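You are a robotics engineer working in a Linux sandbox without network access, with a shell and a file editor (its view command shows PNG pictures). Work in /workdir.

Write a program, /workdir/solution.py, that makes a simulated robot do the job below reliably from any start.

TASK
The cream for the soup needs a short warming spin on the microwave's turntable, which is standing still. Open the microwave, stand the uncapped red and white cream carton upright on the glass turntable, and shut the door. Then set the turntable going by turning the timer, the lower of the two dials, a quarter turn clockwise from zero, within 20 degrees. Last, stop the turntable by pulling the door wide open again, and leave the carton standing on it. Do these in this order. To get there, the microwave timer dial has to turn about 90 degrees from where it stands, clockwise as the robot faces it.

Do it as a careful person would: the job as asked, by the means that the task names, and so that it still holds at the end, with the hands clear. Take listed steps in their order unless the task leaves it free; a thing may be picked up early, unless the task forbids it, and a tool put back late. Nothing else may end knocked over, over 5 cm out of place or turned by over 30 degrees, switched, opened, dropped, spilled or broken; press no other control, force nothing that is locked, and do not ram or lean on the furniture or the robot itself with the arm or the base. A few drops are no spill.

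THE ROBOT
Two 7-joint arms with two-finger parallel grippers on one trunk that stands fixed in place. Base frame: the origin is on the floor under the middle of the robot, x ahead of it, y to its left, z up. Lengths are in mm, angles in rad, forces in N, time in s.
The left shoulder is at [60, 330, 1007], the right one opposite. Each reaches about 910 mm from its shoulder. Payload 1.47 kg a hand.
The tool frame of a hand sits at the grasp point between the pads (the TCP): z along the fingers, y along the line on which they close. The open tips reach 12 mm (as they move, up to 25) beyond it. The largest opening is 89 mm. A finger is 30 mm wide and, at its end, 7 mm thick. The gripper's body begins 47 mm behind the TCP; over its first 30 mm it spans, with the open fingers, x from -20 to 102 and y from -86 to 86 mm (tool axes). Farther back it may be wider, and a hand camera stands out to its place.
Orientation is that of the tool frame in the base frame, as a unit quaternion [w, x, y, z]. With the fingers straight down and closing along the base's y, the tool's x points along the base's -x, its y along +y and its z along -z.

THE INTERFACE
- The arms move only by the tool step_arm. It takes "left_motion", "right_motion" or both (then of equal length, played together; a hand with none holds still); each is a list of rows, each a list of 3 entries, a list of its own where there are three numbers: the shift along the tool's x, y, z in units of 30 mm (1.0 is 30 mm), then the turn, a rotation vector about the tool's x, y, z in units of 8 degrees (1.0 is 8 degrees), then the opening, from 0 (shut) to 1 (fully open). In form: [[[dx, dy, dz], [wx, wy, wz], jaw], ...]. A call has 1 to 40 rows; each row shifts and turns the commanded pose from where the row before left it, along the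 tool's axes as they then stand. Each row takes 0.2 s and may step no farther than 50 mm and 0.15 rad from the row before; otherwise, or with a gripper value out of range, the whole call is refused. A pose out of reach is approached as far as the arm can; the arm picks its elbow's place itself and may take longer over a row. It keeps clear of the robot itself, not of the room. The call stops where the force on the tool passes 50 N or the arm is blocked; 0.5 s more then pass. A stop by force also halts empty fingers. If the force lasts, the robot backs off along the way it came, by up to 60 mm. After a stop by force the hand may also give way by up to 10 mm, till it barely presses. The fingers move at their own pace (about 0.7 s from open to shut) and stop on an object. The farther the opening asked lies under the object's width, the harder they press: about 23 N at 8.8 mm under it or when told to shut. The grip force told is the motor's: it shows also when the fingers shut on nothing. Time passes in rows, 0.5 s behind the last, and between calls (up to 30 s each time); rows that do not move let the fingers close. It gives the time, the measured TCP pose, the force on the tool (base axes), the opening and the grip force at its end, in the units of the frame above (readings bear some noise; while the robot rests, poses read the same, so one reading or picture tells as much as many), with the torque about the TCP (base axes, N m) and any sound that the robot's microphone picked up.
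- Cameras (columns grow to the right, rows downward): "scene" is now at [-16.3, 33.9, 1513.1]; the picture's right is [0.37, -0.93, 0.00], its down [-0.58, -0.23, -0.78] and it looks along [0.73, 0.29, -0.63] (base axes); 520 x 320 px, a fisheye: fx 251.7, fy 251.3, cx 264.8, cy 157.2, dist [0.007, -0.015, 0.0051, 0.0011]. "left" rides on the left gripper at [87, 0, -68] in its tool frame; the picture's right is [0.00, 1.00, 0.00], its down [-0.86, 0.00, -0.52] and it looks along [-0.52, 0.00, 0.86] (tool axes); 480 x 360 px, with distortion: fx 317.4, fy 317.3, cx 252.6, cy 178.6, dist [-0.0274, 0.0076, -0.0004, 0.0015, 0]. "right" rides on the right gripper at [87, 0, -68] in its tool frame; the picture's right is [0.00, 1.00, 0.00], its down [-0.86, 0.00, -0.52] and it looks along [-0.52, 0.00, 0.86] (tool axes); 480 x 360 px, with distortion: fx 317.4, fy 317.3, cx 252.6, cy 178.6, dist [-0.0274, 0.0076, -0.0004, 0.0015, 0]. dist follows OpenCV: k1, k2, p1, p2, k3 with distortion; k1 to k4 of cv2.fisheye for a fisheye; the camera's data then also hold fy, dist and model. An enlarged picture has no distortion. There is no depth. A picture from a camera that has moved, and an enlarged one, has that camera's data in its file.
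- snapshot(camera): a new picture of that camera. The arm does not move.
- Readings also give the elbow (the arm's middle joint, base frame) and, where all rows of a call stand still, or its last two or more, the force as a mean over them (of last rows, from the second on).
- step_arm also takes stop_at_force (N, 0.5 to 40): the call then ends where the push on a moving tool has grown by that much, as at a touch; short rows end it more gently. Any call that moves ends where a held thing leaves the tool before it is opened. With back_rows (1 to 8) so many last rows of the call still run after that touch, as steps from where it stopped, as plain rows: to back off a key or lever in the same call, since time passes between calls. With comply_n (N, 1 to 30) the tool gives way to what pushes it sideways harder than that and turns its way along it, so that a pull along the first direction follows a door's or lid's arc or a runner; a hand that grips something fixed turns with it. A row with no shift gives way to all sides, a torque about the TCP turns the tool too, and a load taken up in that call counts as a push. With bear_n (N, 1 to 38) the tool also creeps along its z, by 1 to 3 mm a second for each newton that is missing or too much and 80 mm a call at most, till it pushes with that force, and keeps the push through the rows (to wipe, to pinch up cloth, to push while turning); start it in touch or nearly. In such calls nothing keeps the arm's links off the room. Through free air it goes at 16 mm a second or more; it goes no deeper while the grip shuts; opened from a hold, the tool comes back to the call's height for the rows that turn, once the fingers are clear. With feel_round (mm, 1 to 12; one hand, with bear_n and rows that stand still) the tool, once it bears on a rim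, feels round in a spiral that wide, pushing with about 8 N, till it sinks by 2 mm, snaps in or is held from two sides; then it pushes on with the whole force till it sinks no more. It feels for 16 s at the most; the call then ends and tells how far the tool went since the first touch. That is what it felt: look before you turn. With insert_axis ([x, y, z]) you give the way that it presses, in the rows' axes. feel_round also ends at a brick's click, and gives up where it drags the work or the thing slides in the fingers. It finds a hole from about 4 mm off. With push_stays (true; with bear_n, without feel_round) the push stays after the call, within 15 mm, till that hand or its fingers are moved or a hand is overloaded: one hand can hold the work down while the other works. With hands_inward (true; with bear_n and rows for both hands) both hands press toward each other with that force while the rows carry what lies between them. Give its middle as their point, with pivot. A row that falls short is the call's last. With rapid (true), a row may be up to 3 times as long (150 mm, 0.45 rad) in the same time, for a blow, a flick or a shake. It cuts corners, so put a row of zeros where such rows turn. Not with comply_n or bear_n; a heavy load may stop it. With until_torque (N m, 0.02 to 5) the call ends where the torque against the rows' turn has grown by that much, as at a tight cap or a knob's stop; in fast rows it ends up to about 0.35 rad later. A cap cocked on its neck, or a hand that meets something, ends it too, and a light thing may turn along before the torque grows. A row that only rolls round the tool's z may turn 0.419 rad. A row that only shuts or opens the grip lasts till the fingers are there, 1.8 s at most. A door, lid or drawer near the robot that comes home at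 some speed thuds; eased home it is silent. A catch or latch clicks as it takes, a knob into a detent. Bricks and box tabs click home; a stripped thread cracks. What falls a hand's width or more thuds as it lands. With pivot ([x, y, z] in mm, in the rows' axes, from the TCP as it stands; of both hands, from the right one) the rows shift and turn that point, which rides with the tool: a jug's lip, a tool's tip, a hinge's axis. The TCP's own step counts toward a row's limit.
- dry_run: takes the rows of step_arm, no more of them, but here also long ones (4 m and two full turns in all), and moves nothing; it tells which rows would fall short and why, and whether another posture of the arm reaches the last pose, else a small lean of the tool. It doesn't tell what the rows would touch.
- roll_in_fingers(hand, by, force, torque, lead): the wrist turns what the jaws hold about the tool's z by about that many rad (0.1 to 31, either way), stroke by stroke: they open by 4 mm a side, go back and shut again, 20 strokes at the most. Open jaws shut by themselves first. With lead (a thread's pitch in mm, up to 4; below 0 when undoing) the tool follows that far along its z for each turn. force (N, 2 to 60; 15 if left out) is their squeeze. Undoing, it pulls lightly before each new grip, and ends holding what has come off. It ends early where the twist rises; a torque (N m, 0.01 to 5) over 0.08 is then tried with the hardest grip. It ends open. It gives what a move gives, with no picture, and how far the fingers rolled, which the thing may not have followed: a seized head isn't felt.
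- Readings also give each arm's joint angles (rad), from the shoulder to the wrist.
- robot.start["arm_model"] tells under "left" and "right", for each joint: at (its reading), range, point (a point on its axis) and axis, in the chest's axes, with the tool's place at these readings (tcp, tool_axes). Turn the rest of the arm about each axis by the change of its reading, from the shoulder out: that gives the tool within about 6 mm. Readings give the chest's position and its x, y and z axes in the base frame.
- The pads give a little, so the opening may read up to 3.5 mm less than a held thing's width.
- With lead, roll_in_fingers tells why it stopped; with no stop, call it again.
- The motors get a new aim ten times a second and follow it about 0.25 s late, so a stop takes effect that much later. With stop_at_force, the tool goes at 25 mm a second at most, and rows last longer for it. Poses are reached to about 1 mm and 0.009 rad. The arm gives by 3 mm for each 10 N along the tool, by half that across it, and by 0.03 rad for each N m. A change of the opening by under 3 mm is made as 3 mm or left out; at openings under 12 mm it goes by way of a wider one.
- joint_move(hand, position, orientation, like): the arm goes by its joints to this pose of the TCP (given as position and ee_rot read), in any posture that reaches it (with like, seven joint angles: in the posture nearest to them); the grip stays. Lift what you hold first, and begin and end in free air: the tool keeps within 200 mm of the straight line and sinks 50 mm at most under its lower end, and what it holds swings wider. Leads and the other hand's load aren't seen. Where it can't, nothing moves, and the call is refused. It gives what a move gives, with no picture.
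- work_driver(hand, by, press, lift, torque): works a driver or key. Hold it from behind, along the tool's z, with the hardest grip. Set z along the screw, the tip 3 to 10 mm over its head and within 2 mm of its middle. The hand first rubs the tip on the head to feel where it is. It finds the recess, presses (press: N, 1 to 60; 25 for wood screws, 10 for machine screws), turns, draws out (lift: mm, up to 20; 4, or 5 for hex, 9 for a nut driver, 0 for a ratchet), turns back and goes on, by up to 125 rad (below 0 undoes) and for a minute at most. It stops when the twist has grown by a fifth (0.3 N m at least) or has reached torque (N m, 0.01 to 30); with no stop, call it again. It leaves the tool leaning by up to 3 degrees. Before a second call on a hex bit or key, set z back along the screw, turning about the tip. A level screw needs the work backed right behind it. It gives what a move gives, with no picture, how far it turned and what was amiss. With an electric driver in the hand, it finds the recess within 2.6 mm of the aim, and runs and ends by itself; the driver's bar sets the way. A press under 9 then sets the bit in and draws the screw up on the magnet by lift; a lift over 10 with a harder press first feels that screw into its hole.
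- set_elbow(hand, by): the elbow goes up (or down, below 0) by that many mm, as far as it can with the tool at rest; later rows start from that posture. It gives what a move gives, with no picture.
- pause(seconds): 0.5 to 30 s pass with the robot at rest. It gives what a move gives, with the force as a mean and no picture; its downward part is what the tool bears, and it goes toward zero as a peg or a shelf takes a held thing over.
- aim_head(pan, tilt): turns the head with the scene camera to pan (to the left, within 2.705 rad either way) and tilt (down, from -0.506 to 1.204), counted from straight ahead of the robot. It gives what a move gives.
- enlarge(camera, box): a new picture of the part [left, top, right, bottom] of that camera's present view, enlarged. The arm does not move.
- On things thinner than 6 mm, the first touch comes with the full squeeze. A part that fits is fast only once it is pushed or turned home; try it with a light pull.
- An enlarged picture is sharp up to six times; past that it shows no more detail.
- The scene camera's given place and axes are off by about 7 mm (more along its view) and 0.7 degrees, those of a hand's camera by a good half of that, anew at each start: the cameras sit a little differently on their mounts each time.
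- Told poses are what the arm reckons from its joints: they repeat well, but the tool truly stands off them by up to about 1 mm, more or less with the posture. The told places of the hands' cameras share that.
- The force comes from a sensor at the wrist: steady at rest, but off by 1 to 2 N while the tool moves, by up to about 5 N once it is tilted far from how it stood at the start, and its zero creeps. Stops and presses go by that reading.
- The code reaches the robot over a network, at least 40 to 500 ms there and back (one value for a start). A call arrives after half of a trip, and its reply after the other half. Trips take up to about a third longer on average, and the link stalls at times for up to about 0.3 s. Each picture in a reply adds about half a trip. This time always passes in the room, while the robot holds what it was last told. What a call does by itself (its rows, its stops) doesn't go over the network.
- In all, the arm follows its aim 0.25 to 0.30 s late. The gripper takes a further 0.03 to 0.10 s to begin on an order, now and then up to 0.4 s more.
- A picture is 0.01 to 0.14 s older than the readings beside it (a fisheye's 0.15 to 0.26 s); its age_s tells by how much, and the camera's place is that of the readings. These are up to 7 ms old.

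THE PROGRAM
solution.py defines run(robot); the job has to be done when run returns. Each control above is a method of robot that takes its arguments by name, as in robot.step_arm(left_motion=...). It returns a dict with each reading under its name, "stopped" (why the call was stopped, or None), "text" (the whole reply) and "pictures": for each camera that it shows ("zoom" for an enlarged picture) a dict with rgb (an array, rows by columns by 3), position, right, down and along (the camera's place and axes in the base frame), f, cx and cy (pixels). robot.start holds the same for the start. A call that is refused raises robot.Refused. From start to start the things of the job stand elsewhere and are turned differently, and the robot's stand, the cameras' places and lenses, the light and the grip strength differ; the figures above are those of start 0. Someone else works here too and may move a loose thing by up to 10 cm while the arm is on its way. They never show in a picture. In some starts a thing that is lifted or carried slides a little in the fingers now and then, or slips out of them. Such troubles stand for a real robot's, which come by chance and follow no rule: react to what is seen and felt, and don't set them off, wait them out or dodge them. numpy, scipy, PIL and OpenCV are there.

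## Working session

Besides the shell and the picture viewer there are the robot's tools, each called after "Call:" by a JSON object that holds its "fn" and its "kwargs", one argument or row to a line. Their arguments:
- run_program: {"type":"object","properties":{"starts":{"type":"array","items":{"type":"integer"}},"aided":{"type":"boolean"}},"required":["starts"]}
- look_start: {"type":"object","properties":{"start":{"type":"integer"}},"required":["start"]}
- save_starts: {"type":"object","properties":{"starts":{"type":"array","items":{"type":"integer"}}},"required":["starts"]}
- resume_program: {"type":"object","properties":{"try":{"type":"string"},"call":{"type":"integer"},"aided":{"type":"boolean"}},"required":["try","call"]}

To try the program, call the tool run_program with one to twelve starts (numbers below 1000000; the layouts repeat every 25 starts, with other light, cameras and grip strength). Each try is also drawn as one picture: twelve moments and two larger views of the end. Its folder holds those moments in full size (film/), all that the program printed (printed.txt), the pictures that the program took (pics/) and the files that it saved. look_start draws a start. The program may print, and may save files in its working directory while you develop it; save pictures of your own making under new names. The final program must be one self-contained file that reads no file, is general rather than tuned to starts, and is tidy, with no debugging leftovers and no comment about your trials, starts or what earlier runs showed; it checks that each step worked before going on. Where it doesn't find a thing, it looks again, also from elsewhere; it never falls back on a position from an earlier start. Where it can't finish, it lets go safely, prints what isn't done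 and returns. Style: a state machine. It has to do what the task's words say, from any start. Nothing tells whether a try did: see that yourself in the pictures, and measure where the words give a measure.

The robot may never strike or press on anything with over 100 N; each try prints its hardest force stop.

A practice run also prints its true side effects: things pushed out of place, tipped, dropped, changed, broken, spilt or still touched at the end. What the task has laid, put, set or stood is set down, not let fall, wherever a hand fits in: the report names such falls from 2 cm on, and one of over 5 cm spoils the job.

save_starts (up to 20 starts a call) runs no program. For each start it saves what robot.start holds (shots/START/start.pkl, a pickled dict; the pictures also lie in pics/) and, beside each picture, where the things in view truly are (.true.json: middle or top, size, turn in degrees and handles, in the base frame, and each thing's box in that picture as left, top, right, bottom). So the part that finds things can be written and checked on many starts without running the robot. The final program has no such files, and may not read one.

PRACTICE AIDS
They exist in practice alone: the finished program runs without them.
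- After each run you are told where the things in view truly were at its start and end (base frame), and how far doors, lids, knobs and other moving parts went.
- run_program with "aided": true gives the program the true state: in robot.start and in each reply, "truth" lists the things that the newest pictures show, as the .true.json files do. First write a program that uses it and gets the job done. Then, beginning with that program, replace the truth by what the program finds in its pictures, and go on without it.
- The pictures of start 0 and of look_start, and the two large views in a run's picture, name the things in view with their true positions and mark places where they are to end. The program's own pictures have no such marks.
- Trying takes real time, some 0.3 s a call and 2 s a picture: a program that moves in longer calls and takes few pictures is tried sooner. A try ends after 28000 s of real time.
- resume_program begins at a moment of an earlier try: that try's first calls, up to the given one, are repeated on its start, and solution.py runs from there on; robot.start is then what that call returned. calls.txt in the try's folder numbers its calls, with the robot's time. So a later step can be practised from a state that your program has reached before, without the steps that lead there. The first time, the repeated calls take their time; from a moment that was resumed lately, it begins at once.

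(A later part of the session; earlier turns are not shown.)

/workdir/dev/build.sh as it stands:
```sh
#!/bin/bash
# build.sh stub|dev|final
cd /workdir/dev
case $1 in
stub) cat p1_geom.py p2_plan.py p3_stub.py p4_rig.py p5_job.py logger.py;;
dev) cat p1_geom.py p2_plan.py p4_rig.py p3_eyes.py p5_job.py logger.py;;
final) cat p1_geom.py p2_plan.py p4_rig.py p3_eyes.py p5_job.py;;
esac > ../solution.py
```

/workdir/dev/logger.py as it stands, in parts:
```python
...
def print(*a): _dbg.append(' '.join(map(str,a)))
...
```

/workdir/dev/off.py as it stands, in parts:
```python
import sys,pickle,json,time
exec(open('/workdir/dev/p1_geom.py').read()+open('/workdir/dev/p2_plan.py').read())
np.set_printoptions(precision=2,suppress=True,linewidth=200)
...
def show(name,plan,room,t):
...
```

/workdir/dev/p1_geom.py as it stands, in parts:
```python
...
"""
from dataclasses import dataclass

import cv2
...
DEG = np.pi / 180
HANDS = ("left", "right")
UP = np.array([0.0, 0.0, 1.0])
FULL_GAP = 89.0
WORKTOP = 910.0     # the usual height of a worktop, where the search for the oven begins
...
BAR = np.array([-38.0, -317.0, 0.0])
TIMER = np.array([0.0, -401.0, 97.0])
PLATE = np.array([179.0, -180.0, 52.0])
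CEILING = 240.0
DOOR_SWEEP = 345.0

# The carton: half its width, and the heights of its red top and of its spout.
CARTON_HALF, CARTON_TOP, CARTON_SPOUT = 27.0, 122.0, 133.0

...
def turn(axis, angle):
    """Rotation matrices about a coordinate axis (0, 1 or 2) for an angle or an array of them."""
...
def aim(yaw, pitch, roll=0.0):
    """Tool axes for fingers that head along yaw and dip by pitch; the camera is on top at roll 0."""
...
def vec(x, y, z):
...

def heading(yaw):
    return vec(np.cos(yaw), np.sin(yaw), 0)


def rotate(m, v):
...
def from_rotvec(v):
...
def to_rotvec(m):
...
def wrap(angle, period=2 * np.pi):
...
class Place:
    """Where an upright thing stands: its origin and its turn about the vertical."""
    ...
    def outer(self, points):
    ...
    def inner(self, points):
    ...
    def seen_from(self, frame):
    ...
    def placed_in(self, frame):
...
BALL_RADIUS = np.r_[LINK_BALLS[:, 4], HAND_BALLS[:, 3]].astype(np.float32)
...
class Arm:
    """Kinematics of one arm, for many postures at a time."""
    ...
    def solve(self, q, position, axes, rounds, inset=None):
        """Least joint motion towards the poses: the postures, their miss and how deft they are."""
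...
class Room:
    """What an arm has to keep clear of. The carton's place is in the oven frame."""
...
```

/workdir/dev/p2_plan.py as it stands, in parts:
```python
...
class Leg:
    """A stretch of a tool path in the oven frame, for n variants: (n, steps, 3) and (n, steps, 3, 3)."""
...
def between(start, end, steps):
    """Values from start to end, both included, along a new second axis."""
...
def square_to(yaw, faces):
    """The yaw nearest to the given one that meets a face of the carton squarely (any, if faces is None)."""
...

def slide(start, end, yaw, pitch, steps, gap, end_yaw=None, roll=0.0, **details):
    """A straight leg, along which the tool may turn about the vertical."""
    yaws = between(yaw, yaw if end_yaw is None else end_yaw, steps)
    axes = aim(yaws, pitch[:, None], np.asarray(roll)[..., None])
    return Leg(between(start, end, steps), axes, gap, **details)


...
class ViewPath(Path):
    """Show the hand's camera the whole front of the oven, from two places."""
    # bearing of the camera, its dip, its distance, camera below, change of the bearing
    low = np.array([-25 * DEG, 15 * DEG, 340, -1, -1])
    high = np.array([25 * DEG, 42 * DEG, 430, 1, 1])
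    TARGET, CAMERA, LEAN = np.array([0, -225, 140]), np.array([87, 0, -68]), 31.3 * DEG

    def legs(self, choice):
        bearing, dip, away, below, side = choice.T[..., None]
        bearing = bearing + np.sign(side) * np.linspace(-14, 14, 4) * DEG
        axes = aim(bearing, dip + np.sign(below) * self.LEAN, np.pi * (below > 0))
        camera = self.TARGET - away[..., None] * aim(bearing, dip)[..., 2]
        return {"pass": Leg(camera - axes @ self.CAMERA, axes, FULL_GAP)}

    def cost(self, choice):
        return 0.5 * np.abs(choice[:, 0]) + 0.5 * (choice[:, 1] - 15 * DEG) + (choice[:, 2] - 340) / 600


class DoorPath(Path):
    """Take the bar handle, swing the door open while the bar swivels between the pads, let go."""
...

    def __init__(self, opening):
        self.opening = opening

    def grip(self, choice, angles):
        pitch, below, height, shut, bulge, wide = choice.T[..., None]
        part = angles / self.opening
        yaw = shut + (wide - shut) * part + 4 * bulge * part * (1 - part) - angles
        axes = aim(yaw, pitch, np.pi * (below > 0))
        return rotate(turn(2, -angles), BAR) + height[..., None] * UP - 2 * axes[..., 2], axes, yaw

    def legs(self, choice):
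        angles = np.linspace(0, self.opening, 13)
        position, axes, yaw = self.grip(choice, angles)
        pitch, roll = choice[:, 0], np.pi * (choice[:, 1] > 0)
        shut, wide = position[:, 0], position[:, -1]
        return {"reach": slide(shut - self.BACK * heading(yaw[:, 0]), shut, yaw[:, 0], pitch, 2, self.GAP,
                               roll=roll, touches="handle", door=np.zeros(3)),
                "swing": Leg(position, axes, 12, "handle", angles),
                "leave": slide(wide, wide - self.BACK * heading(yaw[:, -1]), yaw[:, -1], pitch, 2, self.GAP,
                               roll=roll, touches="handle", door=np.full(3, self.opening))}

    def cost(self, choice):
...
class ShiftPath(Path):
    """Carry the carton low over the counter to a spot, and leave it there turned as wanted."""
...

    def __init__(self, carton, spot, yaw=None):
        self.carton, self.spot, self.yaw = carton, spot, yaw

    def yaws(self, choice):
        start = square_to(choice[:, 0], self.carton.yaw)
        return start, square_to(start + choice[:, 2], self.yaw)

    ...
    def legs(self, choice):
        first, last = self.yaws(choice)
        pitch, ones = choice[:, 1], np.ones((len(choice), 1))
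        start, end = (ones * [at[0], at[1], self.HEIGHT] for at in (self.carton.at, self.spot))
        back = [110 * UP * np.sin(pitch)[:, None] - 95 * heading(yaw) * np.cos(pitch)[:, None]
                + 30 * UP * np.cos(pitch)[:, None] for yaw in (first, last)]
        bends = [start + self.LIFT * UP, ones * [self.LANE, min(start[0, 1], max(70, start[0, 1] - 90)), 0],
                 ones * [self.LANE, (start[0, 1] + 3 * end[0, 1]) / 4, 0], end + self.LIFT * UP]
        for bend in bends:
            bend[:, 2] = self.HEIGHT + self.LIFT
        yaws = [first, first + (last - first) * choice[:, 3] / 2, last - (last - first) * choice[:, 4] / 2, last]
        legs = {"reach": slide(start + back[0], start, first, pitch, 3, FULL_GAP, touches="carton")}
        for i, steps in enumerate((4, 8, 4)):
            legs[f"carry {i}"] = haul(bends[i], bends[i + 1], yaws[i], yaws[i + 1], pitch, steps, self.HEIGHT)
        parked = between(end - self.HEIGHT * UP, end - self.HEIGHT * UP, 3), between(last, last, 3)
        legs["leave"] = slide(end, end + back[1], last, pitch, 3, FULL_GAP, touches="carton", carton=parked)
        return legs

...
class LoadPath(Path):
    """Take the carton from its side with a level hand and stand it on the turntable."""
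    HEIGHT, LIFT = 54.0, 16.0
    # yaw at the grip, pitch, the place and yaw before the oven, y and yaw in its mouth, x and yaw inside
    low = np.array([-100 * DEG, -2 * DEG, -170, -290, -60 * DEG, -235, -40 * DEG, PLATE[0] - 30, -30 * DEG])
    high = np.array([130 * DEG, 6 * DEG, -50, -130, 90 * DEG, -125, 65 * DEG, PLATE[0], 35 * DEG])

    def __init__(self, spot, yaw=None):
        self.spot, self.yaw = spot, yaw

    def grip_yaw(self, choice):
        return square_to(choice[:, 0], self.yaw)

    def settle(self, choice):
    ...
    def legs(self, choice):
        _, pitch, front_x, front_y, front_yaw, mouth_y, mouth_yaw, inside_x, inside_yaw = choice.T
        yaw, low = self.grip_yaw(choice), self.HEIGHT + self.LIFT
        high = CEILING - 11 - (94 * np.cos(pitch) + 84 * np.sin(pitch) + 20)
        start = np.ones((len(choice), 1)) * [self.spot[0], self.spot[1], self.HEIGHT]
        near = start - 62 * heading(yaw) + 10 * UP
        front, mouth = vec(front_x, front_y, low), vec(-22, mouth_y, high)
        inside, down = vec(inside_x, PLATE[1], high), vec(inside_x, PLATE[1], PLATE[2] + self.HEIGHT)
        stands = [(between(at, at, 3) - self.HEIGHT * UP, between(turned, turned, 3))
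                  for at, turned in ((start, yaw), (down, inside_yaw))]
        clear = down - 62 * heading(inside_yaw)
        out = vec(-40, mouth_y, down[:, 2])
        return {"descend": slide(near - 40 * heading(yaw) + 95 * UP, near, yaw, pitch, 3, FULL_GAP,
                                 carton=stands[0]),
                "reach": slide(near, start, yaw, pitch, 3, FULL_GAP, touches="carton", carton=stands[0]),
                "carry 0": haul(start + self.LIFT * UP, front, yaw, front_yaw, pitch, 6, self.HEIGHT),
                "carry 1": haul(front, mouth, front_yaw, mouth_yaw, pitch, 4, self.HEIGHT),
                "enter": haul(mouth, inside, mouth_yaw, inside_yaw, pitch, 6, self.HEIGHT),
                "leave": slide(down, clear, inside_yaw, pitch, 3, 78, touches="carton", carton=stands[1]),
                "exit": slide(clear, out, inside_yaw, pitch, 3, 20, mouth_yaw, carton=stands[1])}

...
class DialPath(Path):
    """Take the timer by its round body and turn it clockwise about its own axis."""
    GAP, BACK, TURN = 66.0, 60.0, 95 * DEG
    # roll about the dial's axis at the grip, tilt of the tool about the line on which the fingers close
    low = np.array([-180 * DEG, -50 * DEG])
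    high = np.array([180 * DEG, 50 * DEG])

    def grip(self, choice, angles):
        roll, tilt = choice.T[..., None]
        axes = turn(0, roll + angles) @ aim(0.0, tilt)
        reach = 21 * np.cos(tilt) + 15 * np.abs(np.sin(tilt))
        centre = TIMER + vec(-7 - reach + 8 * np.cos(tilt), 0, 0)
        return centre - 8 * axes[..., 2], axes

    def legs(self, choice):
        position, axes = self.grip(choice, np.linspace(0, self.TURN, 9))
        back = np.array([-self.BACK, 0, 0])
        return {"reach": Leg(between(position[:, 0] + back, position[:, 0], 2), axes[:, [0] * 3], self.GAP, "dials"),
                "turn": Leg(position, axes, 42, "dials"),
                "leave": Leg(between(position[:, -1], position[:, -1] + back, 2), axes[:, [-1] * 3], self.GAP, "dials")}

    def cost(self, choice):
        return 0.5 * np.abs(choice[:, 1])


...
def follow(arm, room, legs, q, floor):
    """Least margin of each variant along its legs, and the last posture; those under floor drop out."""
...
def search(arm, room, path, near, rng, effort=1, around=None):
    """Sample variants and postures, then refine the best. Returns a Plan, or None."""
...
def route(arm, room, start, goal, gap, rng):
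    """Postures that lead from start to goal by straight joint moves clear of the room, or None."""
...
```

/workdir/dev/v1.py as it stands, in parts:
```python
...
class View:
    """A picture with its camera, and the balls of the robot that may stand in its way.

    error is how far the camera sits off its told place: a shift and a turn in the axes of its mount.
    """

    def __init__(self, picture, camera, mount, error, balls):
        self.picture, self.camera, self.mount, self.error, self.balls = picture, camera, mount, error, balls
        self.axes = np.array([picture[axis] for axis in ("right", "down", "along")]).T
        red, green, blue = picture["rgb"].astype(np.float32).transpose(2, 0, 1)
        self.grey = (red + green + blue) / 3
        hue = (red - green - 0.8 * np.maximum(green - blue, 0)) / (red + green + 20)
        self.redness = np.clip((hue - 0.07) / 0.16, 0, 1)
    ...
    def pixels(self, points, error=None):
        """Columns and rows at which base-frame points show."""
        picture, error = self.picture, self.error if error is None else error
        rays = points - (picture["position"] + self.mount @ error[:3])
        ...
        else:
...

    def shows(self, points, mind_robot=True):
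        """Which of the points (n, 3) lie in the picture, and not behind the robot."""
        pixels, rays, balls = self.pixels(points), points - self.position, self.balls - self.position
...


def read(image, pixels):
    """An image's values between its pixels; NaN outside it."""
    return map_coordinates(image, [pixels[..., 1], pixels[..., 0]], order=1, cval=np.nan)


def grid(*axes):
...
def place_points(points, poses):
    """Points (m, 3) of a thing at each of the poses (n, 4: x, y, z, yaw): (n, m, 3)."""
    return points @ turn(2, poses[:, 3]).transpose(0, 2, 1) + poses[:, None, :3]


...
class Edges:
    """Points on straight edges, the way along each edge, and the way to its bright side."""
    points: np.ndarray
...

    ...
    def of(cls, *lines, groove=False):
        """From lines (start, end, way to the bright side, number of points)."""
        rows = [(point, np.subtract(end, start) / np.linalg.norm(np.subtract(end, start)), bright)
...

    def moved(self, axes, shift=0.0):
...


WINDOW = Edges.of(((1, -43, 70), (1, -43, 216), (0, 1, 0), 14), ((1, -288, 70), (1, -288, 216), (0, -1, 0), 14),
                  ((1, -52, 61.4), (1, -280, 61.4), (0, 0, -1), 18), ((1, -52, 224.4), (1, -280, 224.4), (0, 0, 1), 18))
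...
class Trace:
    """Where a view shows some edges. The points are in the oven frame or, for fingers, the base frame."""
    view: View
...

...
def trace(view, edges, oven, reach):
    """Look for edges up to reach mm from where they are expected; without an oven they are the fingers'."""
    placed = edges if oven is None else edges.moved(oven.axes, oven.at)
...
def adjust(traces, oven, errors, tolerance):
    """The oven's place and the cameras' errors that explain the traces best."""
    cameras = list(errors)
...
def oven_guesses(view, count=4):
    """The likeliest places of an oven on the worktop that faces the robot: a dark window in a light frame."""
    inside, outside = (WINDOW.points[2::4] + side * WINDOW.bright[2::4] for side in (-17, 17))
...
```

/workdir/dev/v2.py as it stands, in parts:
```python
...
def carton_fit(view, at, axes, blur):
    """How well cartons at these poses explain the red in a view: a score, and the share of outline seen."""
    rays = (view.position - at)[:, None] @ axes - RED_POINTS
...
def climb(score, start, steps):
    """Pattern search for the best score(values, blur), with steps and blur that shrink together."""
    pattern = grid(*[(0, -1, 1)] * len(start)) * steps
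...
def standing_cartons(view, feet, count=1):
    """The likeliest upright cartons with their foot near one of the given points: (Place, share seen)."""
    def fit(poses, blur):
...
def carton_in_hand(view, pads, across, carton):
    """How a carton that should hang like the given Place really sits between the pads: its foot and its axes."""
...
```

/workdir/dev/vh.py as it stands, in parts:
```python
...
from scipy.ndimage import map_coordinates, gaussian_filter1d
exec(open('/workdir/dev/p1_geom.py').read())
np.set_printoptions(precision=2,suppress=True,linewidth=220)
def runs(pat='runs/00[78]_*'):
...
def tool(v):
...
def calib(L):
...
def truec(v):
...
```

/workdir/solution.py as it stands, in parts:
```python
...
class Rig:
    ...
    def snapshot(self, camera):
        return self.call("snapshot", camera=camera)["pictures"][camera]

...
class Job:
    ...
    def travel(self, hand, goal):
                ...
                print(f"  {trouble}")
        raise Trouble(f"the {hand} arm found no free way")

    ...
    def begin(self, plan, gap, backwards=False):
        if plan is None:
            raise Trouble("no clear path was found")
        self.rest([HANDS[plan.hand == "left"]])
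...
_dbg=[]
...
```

```bash
cd /workdir; cat > dev/v3.py <<'E'


# ---------------------------------------------------------------- seeing the door and the timer

DOOR_RIM = Edges.of(((2, -30, 265), (2, -335, 265), (1, 0, 0), 16), ((29, -30, 265), (29, -335, 265), (-1, 0, 0), 16),
                    ((2, -343, 265), (29, -343, 265), (0, 1, 0), 4))


def door_scores(view, oven, angles):
    """How well a door at each of the angles shows: its window from outside or inside, and its light top."""
    poses = np.c_[np.tile(oven.at, (len(angles), 1)), oven.yaw - angles]
    camera = rotate(turn(2, angles), oven.inner(view.position))
    level, scores = np.log(cv2.GaussianBlur(view.grey, (0, 0), 1.2) + 10), []
    for edges, faces, most in ((WINDOW, -camera[:, 0] > 80, 0.7), (WINDOW.moved(np.eye(3), [28, 0, 0]), camera[:, 0] > 110, 0.7),
                               (DOOR_RIM, camera[:, 2] > 330, 0.4)):
        contrast = sum(np.sign(width) / 2 * read(level, view.pixels(place_points(edges.points + width * edges.bright, poses)))
                       for width in (-9, -4, 4, 9))
        scores.append(faces * np.nan_to_num(np.clip(contrast, -most, most) / most - 0.2).mean(1))
    return np.array(scores)


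def ridge_angle(view, oven):
    """The clockwise turn of the timer's ridge from upright, from -45 to 135 degrees, and how clearly it shows."""
    angles = np.arange(-45, 135) * DEG
    flat = grid([0.0], np.arange(-9, 9.1, 0.5), np.arange(-13, 13.1, 1))
    points = flat @ turn(0, angles).transpose(0, 2, 1) + TIMER - [RIDGE, 0, 0]
    level = read(cv2.GaussianBlur(view.grey, (0, 0), 1), view.pixels(oven.outer(points))).reshape(len(angles), 37, -1)
    sharpness = np.nan_to_num((np.diff(level.mean(2)) ** 2).sum(1))
    return angles[sharpness.argmax()], sharpness.max() / (np.median(sharpness) + 1e-6)
RIDGE=31
E
cat > t.py <<'E'
exec(open('dev/vh.py').read()); exec(open('dev/v1.py').read()); exec(open('dev/v2.py').read()); exec(open('dev/v3.py').read())
for L in runs():
    o=calib(L); print(L['name']); last=None; held=[]; doors=[]; dials=[]
    for i,v in enumerate(L['views']):
        if v.tag in('held','side held'):
            R,P=tool(v)
            if last!=v.tag:
                c=truec(v); rel=((c.at-P)@R,R.T@c.axes); print('  ',v.tag)
            ax=R@rel[1]; exp=Place(P+R@rel[0],np.arctan2(ax[1,0],ax[0,0])); t=time.time()
            val,sh=carton_in_hand(v,P,R[:,1],exp); T=v.T.get('light cream carton')
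            print('      ',val/[DEG,1,1,1],'%.2f'%sh,'%.2fs'%(time.time()-t),'true tilt',T['tilt'],'foot',T['foot_top_z'][0]-exp.at[2].round(1))
        last=v.tag
        if v.tag in('door zoom','oven zoom','posthandle','shut','prehandle'):
            A=np.arange(0,105,1)*DEG; S=door_scores(v,o,A); s=S.sum(0); k=s.argmax(); far=np.abs(A-A[k])>10*DEG
            doors.append('%s %d/%s %.2f(%.2f)'%(v.tag[:5],A[k]/DEG+.5,v.T.get('microwave door',{}).get('now'),s[k],s[far].max()))
        if v.tag in('dial zoom','dial'):
            a,q=ridge_angle(v,o); dials.append('%s%s %d/%s %.1f'%(v.camera[0],v.tag[4:],round(a/DEG),v.T.get('microwave timer dial',{}).get('now'),q))
    print('  ',' | '.join(doors)); print('  ',' | '.join(dials))
E
python3 t.py
```

```text
007_start0
   held
       [-5.15  2.3  -1.9   1.7 ] 0.86 0.04s true tilt 0 foot 0.0
       [-1.25  1.   -1.9   1.75] 0.88 0.04s true tilt 0 foot 0.10000000000002274
       [ 0.45  0.5  -2.7   1.9 ] 0.99 0.04s true tilt 0 foot -0.10000000000002274
       [-1.8   0.8  -1.9   1.75] 0.89 0.04s true tilt 0 foot 0.7000000000000455
   side held
       [ 0.15 -0.9  -1.4   0.3 ] 0.53 0.04s true tilt 0 foot 0.0
       [-3.45  5.3  -1.9   1.75] 0.41 0.03s true tilt 0 foot -0.20000000000004547
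       [-1.8  3.2 -1.4 -0.8] 0.46 0.03s true tilt 0 foot 0.10000000000002274
       [ 0.3 -0.8 -1.4  0.5] 0.55 0.04s true tilt 0 foot 0.10000000000002274
   oven  0/0.0 0.84(0.37) | preha 0/0.0 0.22(0.00) | posth 91/91.2 0.18(0.03) | door  91/91.2 0.70(0.14) | shut 0/-0.0 0.24(0.00) | door  0/-0.0 0.82(0.34) | preha 0/-0.0 0.12(0.00) | posth 92/91.7 0.20(0.04) | door  92/91.7 0.76(0.15)
   r 0/0.0 33.0 | r zoom 0/0.0 24.0 | r 94/94.4 36.9 | r zoom 94/94.4 30.5 | s 83/89.9 3.5 | s zoom 90/89.9 44.9
008_start11
   held
       [ 2.3 -1.9 -1.3 -0.3] 0.99 0.05s true tilt 0 foot 0.0
       [ 2.6 -1.7 -1.4  0.1] 0.98 0.04s true tilt 0 foot -0.2999999999999545
       [ 3.05 -1.8  -1.2  -0.35] 0.98 0.04s true tilt 0 foot -0.10000000000002274
       [ 4.85 -2.4  -1.2  -0.35] 0.97 0.04s true tilt 0 foot 0.2999999999999545
   side held
       [ 0.   -1.4  -1.6  -0.45] 0.52 0.04s true tilt 0 foot 0.0
       [ 0.45 -1.8  -1.6  -0.85] 0.58 0.04s true tilt 0 foot 0.20000000000004547
       [-1.2   2.   -1.6  -0.55] 0.59 0.04s true tilt 0 foot -0.10000000000002274
       [ 0.75 -1.7  -1.4  -0.35] 0.66 0.04s true tilt 0 foot -0.39999999999997726
   oven  1/0.0 0.73(0.39) | preha 0/0.0 0.25(0.04) | posth 92/92.1 0.28(0.11) | door  92/92.1 0.62(0.09) | shut 0/-0.0 0.25(0.04) | door  1/-0.0 0.72(0.38) | preha 0/-0.0 0.25(0.04) | posth 92/92.2 0.28(0.11) | door  92/92.2 0.60(0.09)
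   r 0/0.0 38.5 | r zoom 0/0.0 14.3 | r 94/94.2 80.4 | r zoom 94/94.0 54.8 | s 83/89.5 3.0 | s zoom 90/89.5 51.6
008_start12
   held
       [-6.55  2.9  -1.9   0.9 ] 0.85 0.04s true tilt 0 foot 0.0
       [-0.3   0.3  -2.9   0.35] 0.87 0.04s true tilt 0 foot -0.20000000000004547
       [-4.15  1.7  -3.    0.25] 0.90 0.04s true tilt 0 foot 0.2999999999999545
       [-0.75  0.5  -3.1   0.8 ] 0.88 0.04s true tilt 0 foot -0.20000000000004547
   side held
       [-0.1  -2.   -1.    0.25] 0.74 0.04s true tilt 0 foot 0.0
       [ 0.15 -2.4  -0.9   0.  ] 0.63 0.04s true tilt 0 foot 0.0
       [-0.6  -1.5  -1.2   0.15] 0.60 0.04s true tilt 0 foot -0.6000000000000227
       [-0.3 -2.  -1.3  0.3] 0.69 0.04s true tilt 0 foot -0.2999999999999545
   oven  0/0.0 0.91(0.28) | preha 0/0.0 0.29(0.11) | posth 91/91.9 0.30(0.10) | door  92/91.9 0.84(0.16) | shut 0/-0.0 0.29(0.11) | door  0/-0.0 0.88(0.26) | preha 0/-0.0 0.24(0.09) | posth 91/92.1 0.29(0.10) | door  92/92.1 0.77(0.18)
   r 0/0.0 33.2 | r zoom 0/0.0 22.1 | r 94/94.0 78.8 | r zoom 94/94.0 59.0 | s 108/89.5 4.2 | s zoom 89/89.5 50.3
008_start13
   held
       [-4.25  2.3  -1.3  -1.  ] 0.91 0.05s true tilt 0 foot 0.0
       [-4.4  2.3 -1.1 -1.1] 0.92 0.06s true tilt 0 foot 0.0
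       [-4.25  2.8  -1.1  -1.7 ] 0.91 0.04s true tilt 0 foot -0.39999999999997726
       [-4.1   2.7  -0.8  -0.85] 0.93 0.03s true tilt 0 foot -0.20000000000004547
   side held
       [-0.3  -1.4  -1.6   0.05] 0.72 0.03s true tilt 0 foot 0.0
       [-1.05 -0.8  -1.5  -0.1 ] 0.65 0.04s true tilt 0 foot -0.10000000000002274
       [-0.45 -1.   -1.5  -0.  ] 0.57 0.04s true tilt 0 foot -0.10000000000002274
       [-1.05 -0.3  -1.3   0.25] 0.73 0.04s true tilt 0 foot -0.10000000000002274
   oven  0/0.0 1.02(0.21) | preha 0/0.0 0.21(0.00) | posth 91/91.1 0.19(0.00) | door  91/91.1 0.56(-0.14) | shut 0/0.0 0.20(0.00) | door  0/0.0 0.95(0.15) | preha 0/0.0 0.14(0.00) | posth 92/91.9 0.20(0.00) | door  92/91.9 0.58(-0.09)
   r 0/0.0 57.8 | r zoom 0/0.0 44.0 | r 95/95.3 40.6 | r zoom 95/95.3 32.3 | s 114/90.7 4.7 | s zoom 90/90.7 32.6
008_start14
   held
       [ 2.1 -1.8 -0.5  0.1] 0.95 0.05s true tilt 0 foot 0.0
       [ 6.15 -3.8   0.1  -0.1 ] 0.92 0.05s true tilt 0 foot 0.2999999999999545
       [ 0.8  -1.6  -0.4  -0.25] 0.95 0.05s true tilt 0 foot 0.0
       [-1.15 -0.6  -0.2   0.15] 0.95 0.06s true tilt 0 foot 0.10000000000002274
   side held
       [-0.3  -0.1  -1.4   0.25] 0.64 0.05s true tilt 0 foot 0.0
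       [-1.5   1.8  -1.8   0.35] 0.54 0.05s true tilt 0 foot -0.5
       [-0.45  0.6  -1.6  -0.1 ] 0.54 0.04s true tilt 0 foot -0.10000000000002274
       [ 0.  -0.7 -1.6  0. ] 0.60 0.03s true tilt 0 foot 0.10000000000002274
   oven  0/0.0 0.84(0.30) | preha 0/0.0 0.21(0.00) | posth 92/91.9 0.14(0.00) | door  92/91.9 0.38(-0.17) | shut 0/-0.0 0.21(0.00) | door  0/-0.0 0.79(0.29) | preha 0/-0.0 0.12(0.00) | posth 92/92.1 0.15(0.00) | door  93/92.1 0.40(-0.23)
   r 0/0.0 25.1 | r zoom 0/0.0 13.2 | r 95/94.8 27.5 | r zoom 95/94.6 19.6 | s 93/89.4 3.2 | s zoom 90/89.4 70.4
008_start2
   held
       [-1.75 -0.1  -2.3  -0.45] 0.90 0.04s true tilt 0 foot 0.0
       [-2.05 -0.5  -2.3  -0.2 ] 0.90 0.04s true tilt 0 foot 0.10000000000002274
       [-1.9  -0.7  -2.3  -0.05] 0.89 0.05s true tilt 0 foot 0.20000000000004547
       [-6.45  3.4  -2.2   0.15] 0.87 0.04s true tilt 0 foot -0.5
   side held
       [ 0.2 -1.6 -1.3  0.1] 0.58 0.04s true tilt 0 foot 0.0
       [ 2.6   0.5  -3.    0.35] 0.72 0.04s true tilt 3 foot -3.2000000000000455
       [ 2.9   0.3  -3.    0.35] 0.61 0.04s true tilt 3 foot -3.5
       [ 3.2   0.2  -3.2   0.25] 0.76 0.05s true tilt 3 foot -3.0
   oven  0/0.0 0.87(0.30) | preha 0/0.0 0.24(0.00) | posth 92/91.8 0.20(0.00) | door  92/91.8 0.72(-0.03) | shut 0/-0.0 0.25(0.00) | door  1/-0.0 0.83(0.28) | preha 0/-0.0 0.14(0.00) | posth 93/92.4 0.21(0.00) | door  93/92.4 0.74(0.00)
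   r 0/0.0 32.5 | r zoom 0/0.0 20.4 | r 95/95.1 41.6 | r zoom 95/95.0 42.1 | s 85/90.0 4.3 | s zoom 90/90.0 38.7
008_start20
   held
       [-1.6  0.  -1.3 -0.4] 0.94 0.04s true tilt 0 foot 0.0
       [-4.6   1.1  -1.4  -0.45] 0.92 0.05s true tilt 0 foot 0.5
       [-4.6   1.1  -1.3  -0.15] 0.92 0.05s true tilt 0 foot 0.7000000000000455
       [-6.25  2.1  -1.5  -0.45] 0.92 0.05s true tilt 0 foot 0.20000000000004547
   side held
       [-0.15 -2.4  -1.1  -0.3 ] 0.64 0.04s true tilt 0 foot 0.0
       [ 0.6 -2.4 -0.9 -0.2] 0.70 0.04s true tilt 1 foot -0.7999999999999545
       [-0.15 -1.8  -1.1  -0.3 ] 0.70 0.04s true tilt 0 foot 0.10000000000002274
       [-0.15 -1.9  -0.9   0.1 ] 0.72 0.04s true tilt 0 foot 0.2999999999999545
   oven  0/0.0 0.92(0.22) | preha 0/0.0 0.28(0.07) | posth 90/92.1 0.31(0.10) | door  92/92.1 0.78(0.09) | shut 0/0.0 0.26(0.06) | door  0/0.0 0.89(0.22) | preha 0/0.0 0.27(0.06) | posth 91/92.1 0.31(0.10) | door  92/92.1 0.78(0.11)
   r 0/0.0 99.5 | r zoom 0/0.0 106.9 | r 95/94.7 93.6 | r zoom 95/94.7 59.1 | s 85/90.1 4.4 | s zoom 90/90.1 28.2
008_start3
   held
       [ 0.15 -0.6  -0.5  -0.1 ] 0.94 0.05s true tilt 0 foot 0.0
       [-0.65 -0.7  -0.4   0.6 ] 0.91 0.04s true tilt 0 foot -0.39999999999997726
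       [ 0.45 -0.9  -0.6   0.45] 0.92 0.03s true tilt 0 foot -0.20000000000004547
       [-1.8  1.  -0.2  0.3] 0.92 0.04s true tilt 0 foot -0.20000000000004547
   side held
       [-0.15 -1.5  -1.8  -0.15] 0.63 0.04s true tilt 0 foot 0.0
       [-0.3 -1.2 -1.6 -0.2] 0.62 0.04s true tilt 0 foot 0.20000000000004547
       [-0.85 -0.5  -1.6  -0.1 ] 0.56 0.04s true tilt 0 foot 0.20000000000004547
       [-0.6 -1.2 -1.8 -0.3] 0.71 0.04s true tilt 0 foot 0.20000000000004547
   oven  0/0.0 0.98(0.24) | preha 0/0.0 0.20(0.00) | posth 92/92.2 0.18(0.04) | door  93/92.2 0.77(0.01) | shut 0/-0.0 0.20(0.00) | door  0/-0.0 0.95(0.23) | preha 0/-0.0 0.13(0.00) | posth 91/92.0 0.19(0.04) | door  93/92.0 0.75(0.03)
   r 0/0.0 47.0 | r zoom 0/0.0 41.9 | r 95/95.0 46.4 | r zoom 95/95.0 46.7 | s 99/90.6 6.1 | s zoom 90/90.6 27.3
008_start9
   held
       [-2.85 -0.1   0.4  -1.05] 0.93 0.05s true tilt 0 foot 0.0
       [-3.55  0.4  -3.4  -1.7 ] 0.71 0.05s true tilt 0 foot 0.39999999999997726
       [-3.95 -0.4   0.3  -0.35] 0.92 0.04s true tilt 1 foot 0.10000000000002274
       [-2.85  0.4  -3.8   1.05] 0.80 0.05s true tilt 1 foot 0.7999999999999545
   side held
       [-1.35  2.6  -1.6   0.9 ] 0.61 0.03s true tilt 0 foot 0.0
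       [-2.85  5.4  -1.9   0.3 ] 0.46 0.03s true tilt 0 foot 0.0
       [ 0.3 -0.8 -1.9  0.6] 0.50 0.04s true tilt 0 foot 0.0
       [-2.1  4.8 -1.4  0.3] 0.54 0.03s true tilt 0 foot -0.7999999999999545
   oven  0/0.0 0.90(0.32) | preha 0/0.0 0.11(0.00) | posth 91/91.7 0.20(0.00) | door  92/91.7 0.43(-0.09) | shut 0/0.0 0.11(0.00) | door  0/0.0 0.85(0.30) | preha 0/0.0 0.08(0.00) | posth 91/91.7 0.20(0.00) | door  92/91.7 0.43(-0.07)
   r 0/0.0 52.8 | r zoom 0/0.0 30.8 | r 95/94.3 44.1 | r zoom 95/94.2 38.7 | s 88/89.3 2.4 | s zoom 89/89.3 82.9
```

```bash
cd /workdir; cp dev/p5_job.py dev/p5_old.py; cat > dev/p3_eyes.py <<'E'


# ---------------------------------------------------------------- pictures

class View:
    """A picture with its camera, and the balls of the robot that may stand in its way.

    error is how far the camera sits off its told place: a shift and a turn in the axes of its mount.
    """

    def __init__(self, picture, camera, mount, error, balls):
        self.picture, self.camera, self.mount, self.error, self.balls = picture, camera, mount, error, balls
        red, green, blue = picture["rgb"].astype(np.float32).transpose(2, 0, 1)
        self.grey = (red + green + blue) / 3
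        # Wood and lamplight have more green than blue; the carton's red has not.
        hue = (red - green - 0.8 * np.maximum(green - blue, 0)) / (red + green + 20)
        self.redness = np.clip((hue - 0.07) / 0.16, 0, 1)

    @property
    def position(self):
        return self.picture["position"] + self.mount @ self.error[:3]

    def pixels(self, points, error=None):
        """Columns and rows at which base-frame points show."""
        picture, error = self.picture, self.error if error is None else error
        rays = points - (picture["position"] + self.mount @ error[:3])
        x, y, z = np.moveaxis(rays @ (from_rotvec(self.mount @ error[3:]) @ camera_axes(picture)), -1, 0)
        k = picture.get("dist")
        if picture.get("model") == "fisheye":
            aside = np.hypot(x, y) + 1e-9
            angle = np.arctan2(aside, z)
            scale = angle * np.polyval([k[3], k[2], k[1], k[0], 1], np.minimum(angle * angle, 2)) / aside
            u, v = x * scale, y * scale
        else:
            u, v = x / np.maximum(z, 1e-3), y / np.maximum(z, 1e-3)
            if k is not None:
                square = np.minimum(u * u + v * v, 4)
                scale = np.polyval([k[4], k[1], k[0], 1], square)
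                u, v = (u * scale + 2 * k[2] * u * v + k[3] * (square + 2 * u * u),
                        v * scale + 2 * k[3] * u * v + k[2] * (square + 2 * v * v))
        return np.stack([picture["cx"] + picture["f"] * u, picture["cy"] + picture.get("fy", picture["f"]) * v], -1)

    def shows(self, points, mind_robot=True):
        """Which of the points (n, 3) lie in the picture, and not behind the robot."""
        pixels, rays, balls = self.pixels(points), points - self.position, self.balls - self.position
        length = np.linalg.norm(rays, axis=1, keepdims=True)
        depth = rays / length @ balls.T
        aside, radius = (balls ** 2).sum(1) - depth ** 2, np.tile(BALL_RADIUS, 2)
        hidden = mind_robot & (aside < radius ** 2) & (depth > radius) & (depth < length)
        return ((pixels > 2) & (pixels < np.array(self.grey.shape[::-1]) - 3)).all(1) & ~hidden.any(1)

    def look_through(self, corners):
        """Leave out of the redness all that is not seen through an opening."""
        opening = np.zeros(self.redness.shape, np.uint8)
        cv2.fillConvexPoly(opening, np.clip(self.pixels(corners), -9999, 9999).astype(np.int32), 1)
        self.redness[opening == 0] = np.nan


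def camera_axes(picture):
    return np.array([picture[axis] for axis in ("right", "down", "along")]).T


def read(image, pixels):
    """An image's values between its pixels; NaN outside it."""
    return map_coordinates(image, [pixels[..., 1], pixels[..., 0]], order=1, cval=np.nan)


def grid(*axes):
    return np.stack(np.meshgrid(*axes, indexing="ij"), -1).reshape(-1, len(axes))


def place_points(points, poses):
    """Points (m, 3) of a thing at each of the poses (n, 4: x, y, z, yaw): (n, m, 3)."""
    return points @ turn(2, poses[:, 3]).transpose(0, 2, 1) + poses[:, None, :3]


# ---------------------------------------------------------------- seeing the oven

@dataclass
class Edges:
    """Points on straight edges, the way along each edge, and the way to its bright side."""
    points: np.ndarray
    along: np.ndarray
    bright: np.ndarray
    groove: bool = False

    @classmethod
    def of(cls, *lines, groove=False):
        """From lines (start, end, way to the bright side, number of points)."""
        rows = [(point, unit(np.subtract(end, start)), bright)
                for start, end, bright, count in lines for point in np.linspace(start, end, count)]
        return cls(*np.array(rows, float).transpose(1, 0, 2), groove)

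    def moved(self, axes, shift):
        return Edges(self.points @ axes.T + shift, self.along @ axes.T, self.bright @ axes.T, self.groove)


WINDOW = Edges.of(((1, -43, 70), (1, -43, 216), (0, 1, 0), 14),
                  ((1, -288, 70), (1, -288, 216), (0, -1, 0), 14),
                  ((1, -52, 61.4), (1, -280, 61.4), (0, 0, -1), 18),
                  ((1, -52, 224.4), (1, -280, 224.4), (0, 0, 1), 18))
FOOT = Edges.of(((1, -15, 14), (1, -330, 14), (0, 0, 1), 14), ((1, -355, 14.5), (1, -445, 14.5), (0, 0, 1), 8))
DOOR_GAP = Edges.of(((2, -344.4, 26), (2, -344.4, 256), (0, 1, 0), 18), groove=True)
DOOR_TOP = Edges.of(((2, -30, 265), (2, -335, 265), (1, 0, 0), 16), ((29, -30, 265), (29, -335, 265), (-1, 0, 0), 16),
                    ((2, -343, 265), (29, -343, 265), (0, 1, 0), 4))
MOUTH = np.array([[30, -27, 41], [30, -333, 41], [30, -333, CEILING - 2], [30, -27, CEILING - 2]])
# The outline of the open fingers as the hand's camera sees it, in the tool frame.
FINGERS = Edges.of(*(line for side in (-1, 1) for line in (
    ((10, 44.5 * side, 11.5), (-11, 44.5 * side, 11.5), (0, 0, 1), 8),
    ((-14.7, 44.5 * side, 7), (-14.7, 44.5 * side, -22), (-1, 0, 0), 8),
    ((15, 47.5 * side, 11.3), (15, 50.5 * side, 11.3), (0, 0, 1), 3),
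    ((15, 52 * side, 9), (15, 52 * side, -3), (0, side, 0), 5),
    ((15, 53.1 * side, -12), (15, 53.1 * side, -28), (0, side, 0), 5))))
# How far the cameras may sit off their told places.
MOUNT_PLAY = {"scene": np.array([4, 4, 7, 0.4 * DEG, 0.4 * DEG, 0.4 * DEG]),
              **{hand: np.array([2.5, 2.5, 5, 0.25 * DEG, 0.25 * DEG, 0.25 * DEG]) for hand in HANDS}}


@dataclass
class Trace:
    """Where a view shows some edges. The points are in the oven frame or, for fingers, the base frame."""
    view: View
    points: np.ndarray
    pixels: np.ndarray
    across: np.ndarray
    sought: int
    on_oven: bool

    def misses(self, oven, error=None):
        """How far each edge is seen from where it is expected, in steps of its usual scatter."""
        points, scatter = (oven.outer(self.points), 2.0) if self.on_oven else (self.points, 0.6)
        return ((self.view.pixels(points, error) - self.pixels) * self.across).sum(1) / scatter


def trace(view, edges, oven, reach):
    """Look for edges up to reach mm from where they are expected; without an oven they are the fingers'."""
    on_oven = oven is not None
    placed = edges.moved(oven.axes, oven.at) if on_oven else edges
    sought = np.all([view.shows(placed.points + side * placed.bright, on_oven) for side in (-4, 4)], 0)
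    at, beside, ahead = (view.pixels((placed.points + way)[sought]) for way in (0, placed.bright, placed.along))
    along = unit(ahead - at)
    normal = along[:, ::-1] * [1, -1]
    scale = ((beside - at) * normal).sum(1, keepdims=True)
    normal, scale = normal * np.sign(scale), np.clip(np.abs(scale), 0.1, 10)
    limit = scale * reach + 1
    span = int(limit.max(initial=1)) + 4
    steps = np.arange(-span, span + 0.1, 0.5)
    lines = at[:, None] + steps[:, None] * normal[:, None]
    profile = np.mean([read(view.grey, lines + side * along[:, None]) for side in range(-2, 3)], 0)
    profile = gaussian_filter1d(profile, 1.5, axis=1)
    near, far = ([np.roll(profile, shift, 1) for shift in (-width, width)] for width in (2, 6))
    contrast = np.minimum(*far) - profile if edges.groove else near[0] - near[1]
    strength = np.where(np.abs(steps) <= limit, np.nan_to_num(contrast / (np.maximum(*far) + 10)), 0)
    best = 1 + np.argmax((strength * (1 - 0.3 * (steps / limit) ** 2))[:, 1:-1], 1)
    before, peak, after = (strength[np.arange(len(best)), best + i] for i in (-1, 0, 1))
    offset = steps[best] + np.clip(0.25 * (after - before) / (2 * peak - before - after + 1e-6), -0.5, 0.5)
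    found = (peak > 0.08) & (before > 0) & (after > 0)
    return Trace(view, edges.points[sought][found], (at + offset[:, None] * normal)[found],
                 (normal / scale)[found], int(sought.sum()), on_oven)


def adjust(traces, oven, errors, tolerance):
    """The oven's place and the cameras' errors that explain the traces best."""
    usual = np.r_[oven.at[:2], WORKTOP, oven.yaw, np.zeros(6 * len(errors))]
    play = np.r_[100, 100, 15, 0.3, np.concatenate([MOUNT_PLAY[camera] for camera in errors])]

    def unpack(x):
        values = usual + play * x
        return Place(values[:3], values[3]), dict(zip(errors, values[4:].reshape(-1, 6)))

    def misses(x):
        place, guess = unpack(x)
        return np.concatenate([found.misses(place, guess[found.view.camera]) for found in traces])

    x = (np.r_[oven.at, oven.yaw, np.concatenate(list(errors.values()))] - usual) / play
    for _ in range(5):
        miss = misses(x)
        slope = np.array([(misses(x + step) - miss) / 1e-4 for step in 1e-4 * np.eye(len(x))])
        weighted = slope / (1 + (miss / tolerance) ** 2)
        x -= np.linalg.solve(weighted @ slope.T + np.eye(len(x)), weighted @ miss + x)
    return unpack(x)


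def oven_guesses(view, count=6):
    """The likeliest places of an oven on the worktop that faces the robot: a dark window in a light frame."""
    inside, outside = (WINDOW.points[2::4] + side * WINDOW.bright[2::4] for side in (-17, 17))
    middle = WINDOW.points.mean(0) * [1, 1, 0]
    places = grid(np.arange(300, 1000, 14.0), np.arange(-800, 800, 14.0), [WORKTOP])
    level, found = np.log(cv2.GaussianBlur(view.grey, (0, 0), 1) + 10), []
    for yaw in np.arange(-75, 76, 7.5) * DEG:
        poses = np.c_[places - turn(2, yaw) @ middle, np.full(len(places), yaw)]
        poses = poses[(poses[:, :3] - view.position) @ heading(yaw) > 200]
        dark, light = (read(level, view.pixels(place_points(points, poses))) for points in (inside, outside))
        contrast = np.nan_to_num(np.clip(light - dark, -0.5, 0.8))
        found.append(np.c_[poses, contrast.mean(1) - 0.5 * np.nan_to_num(light.std(1), nan=1)])
    found, guesses = np.concatenate(found), []
    for _ in range(count):
        best = found[found[:, 4].argmax()]
        guesses.append(Place(best[:3], best[3]))
        found = found[np.linalg.norm(found[:, :2] - best[:2], axis=1) > 40]
    return guesses


def door_scores(view, oven, angles):
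    """How well a door at each of the angles shows: its window from outside or inside, and its light top."""
    poses = np.c_[np.tile(oven.at, (len(angles), 1)), oven.yaw - angles]
    camera = rotate(turn(2, angles), oven.inner(view.position))
    level, scores = np.log(cv2.GaussianBlur(view.grey, (0, 0), 1.2) + 10), 0
    for edges, shown, full in ((WINDOW, camera[:, 0] < -80, 0.7), (DOOR_TOP, camera[:, 2] > 330, 0.4),
                               (WINDOW.moved(np.eye(3), [28, 0, 0]), camera[:, 0] > 110, 0.7)):
        contrast = 0
        for width in (-9, -4, 4, 9):
            points = place_points(edges.points + width * edges.bright, poses)
            contrast = contrast + np.sign(width) / 2 * read(level, view.pixels(points))
        scores = scores + shown * np.nan_to_num(np.clip(contrast / full, -1, 1) - 0.2).mean(1)
    return scores


def ridge_angle(view, oven):
    """The clockwise turn of the timer's ridge from upright (-45 to 135 degrees), and how clearly it shows."""
    angles, across, along = np.arange(-45, 135) * DEG, np.arange(-9, 9.1, 0.5), np.arange(-13, 13.1)
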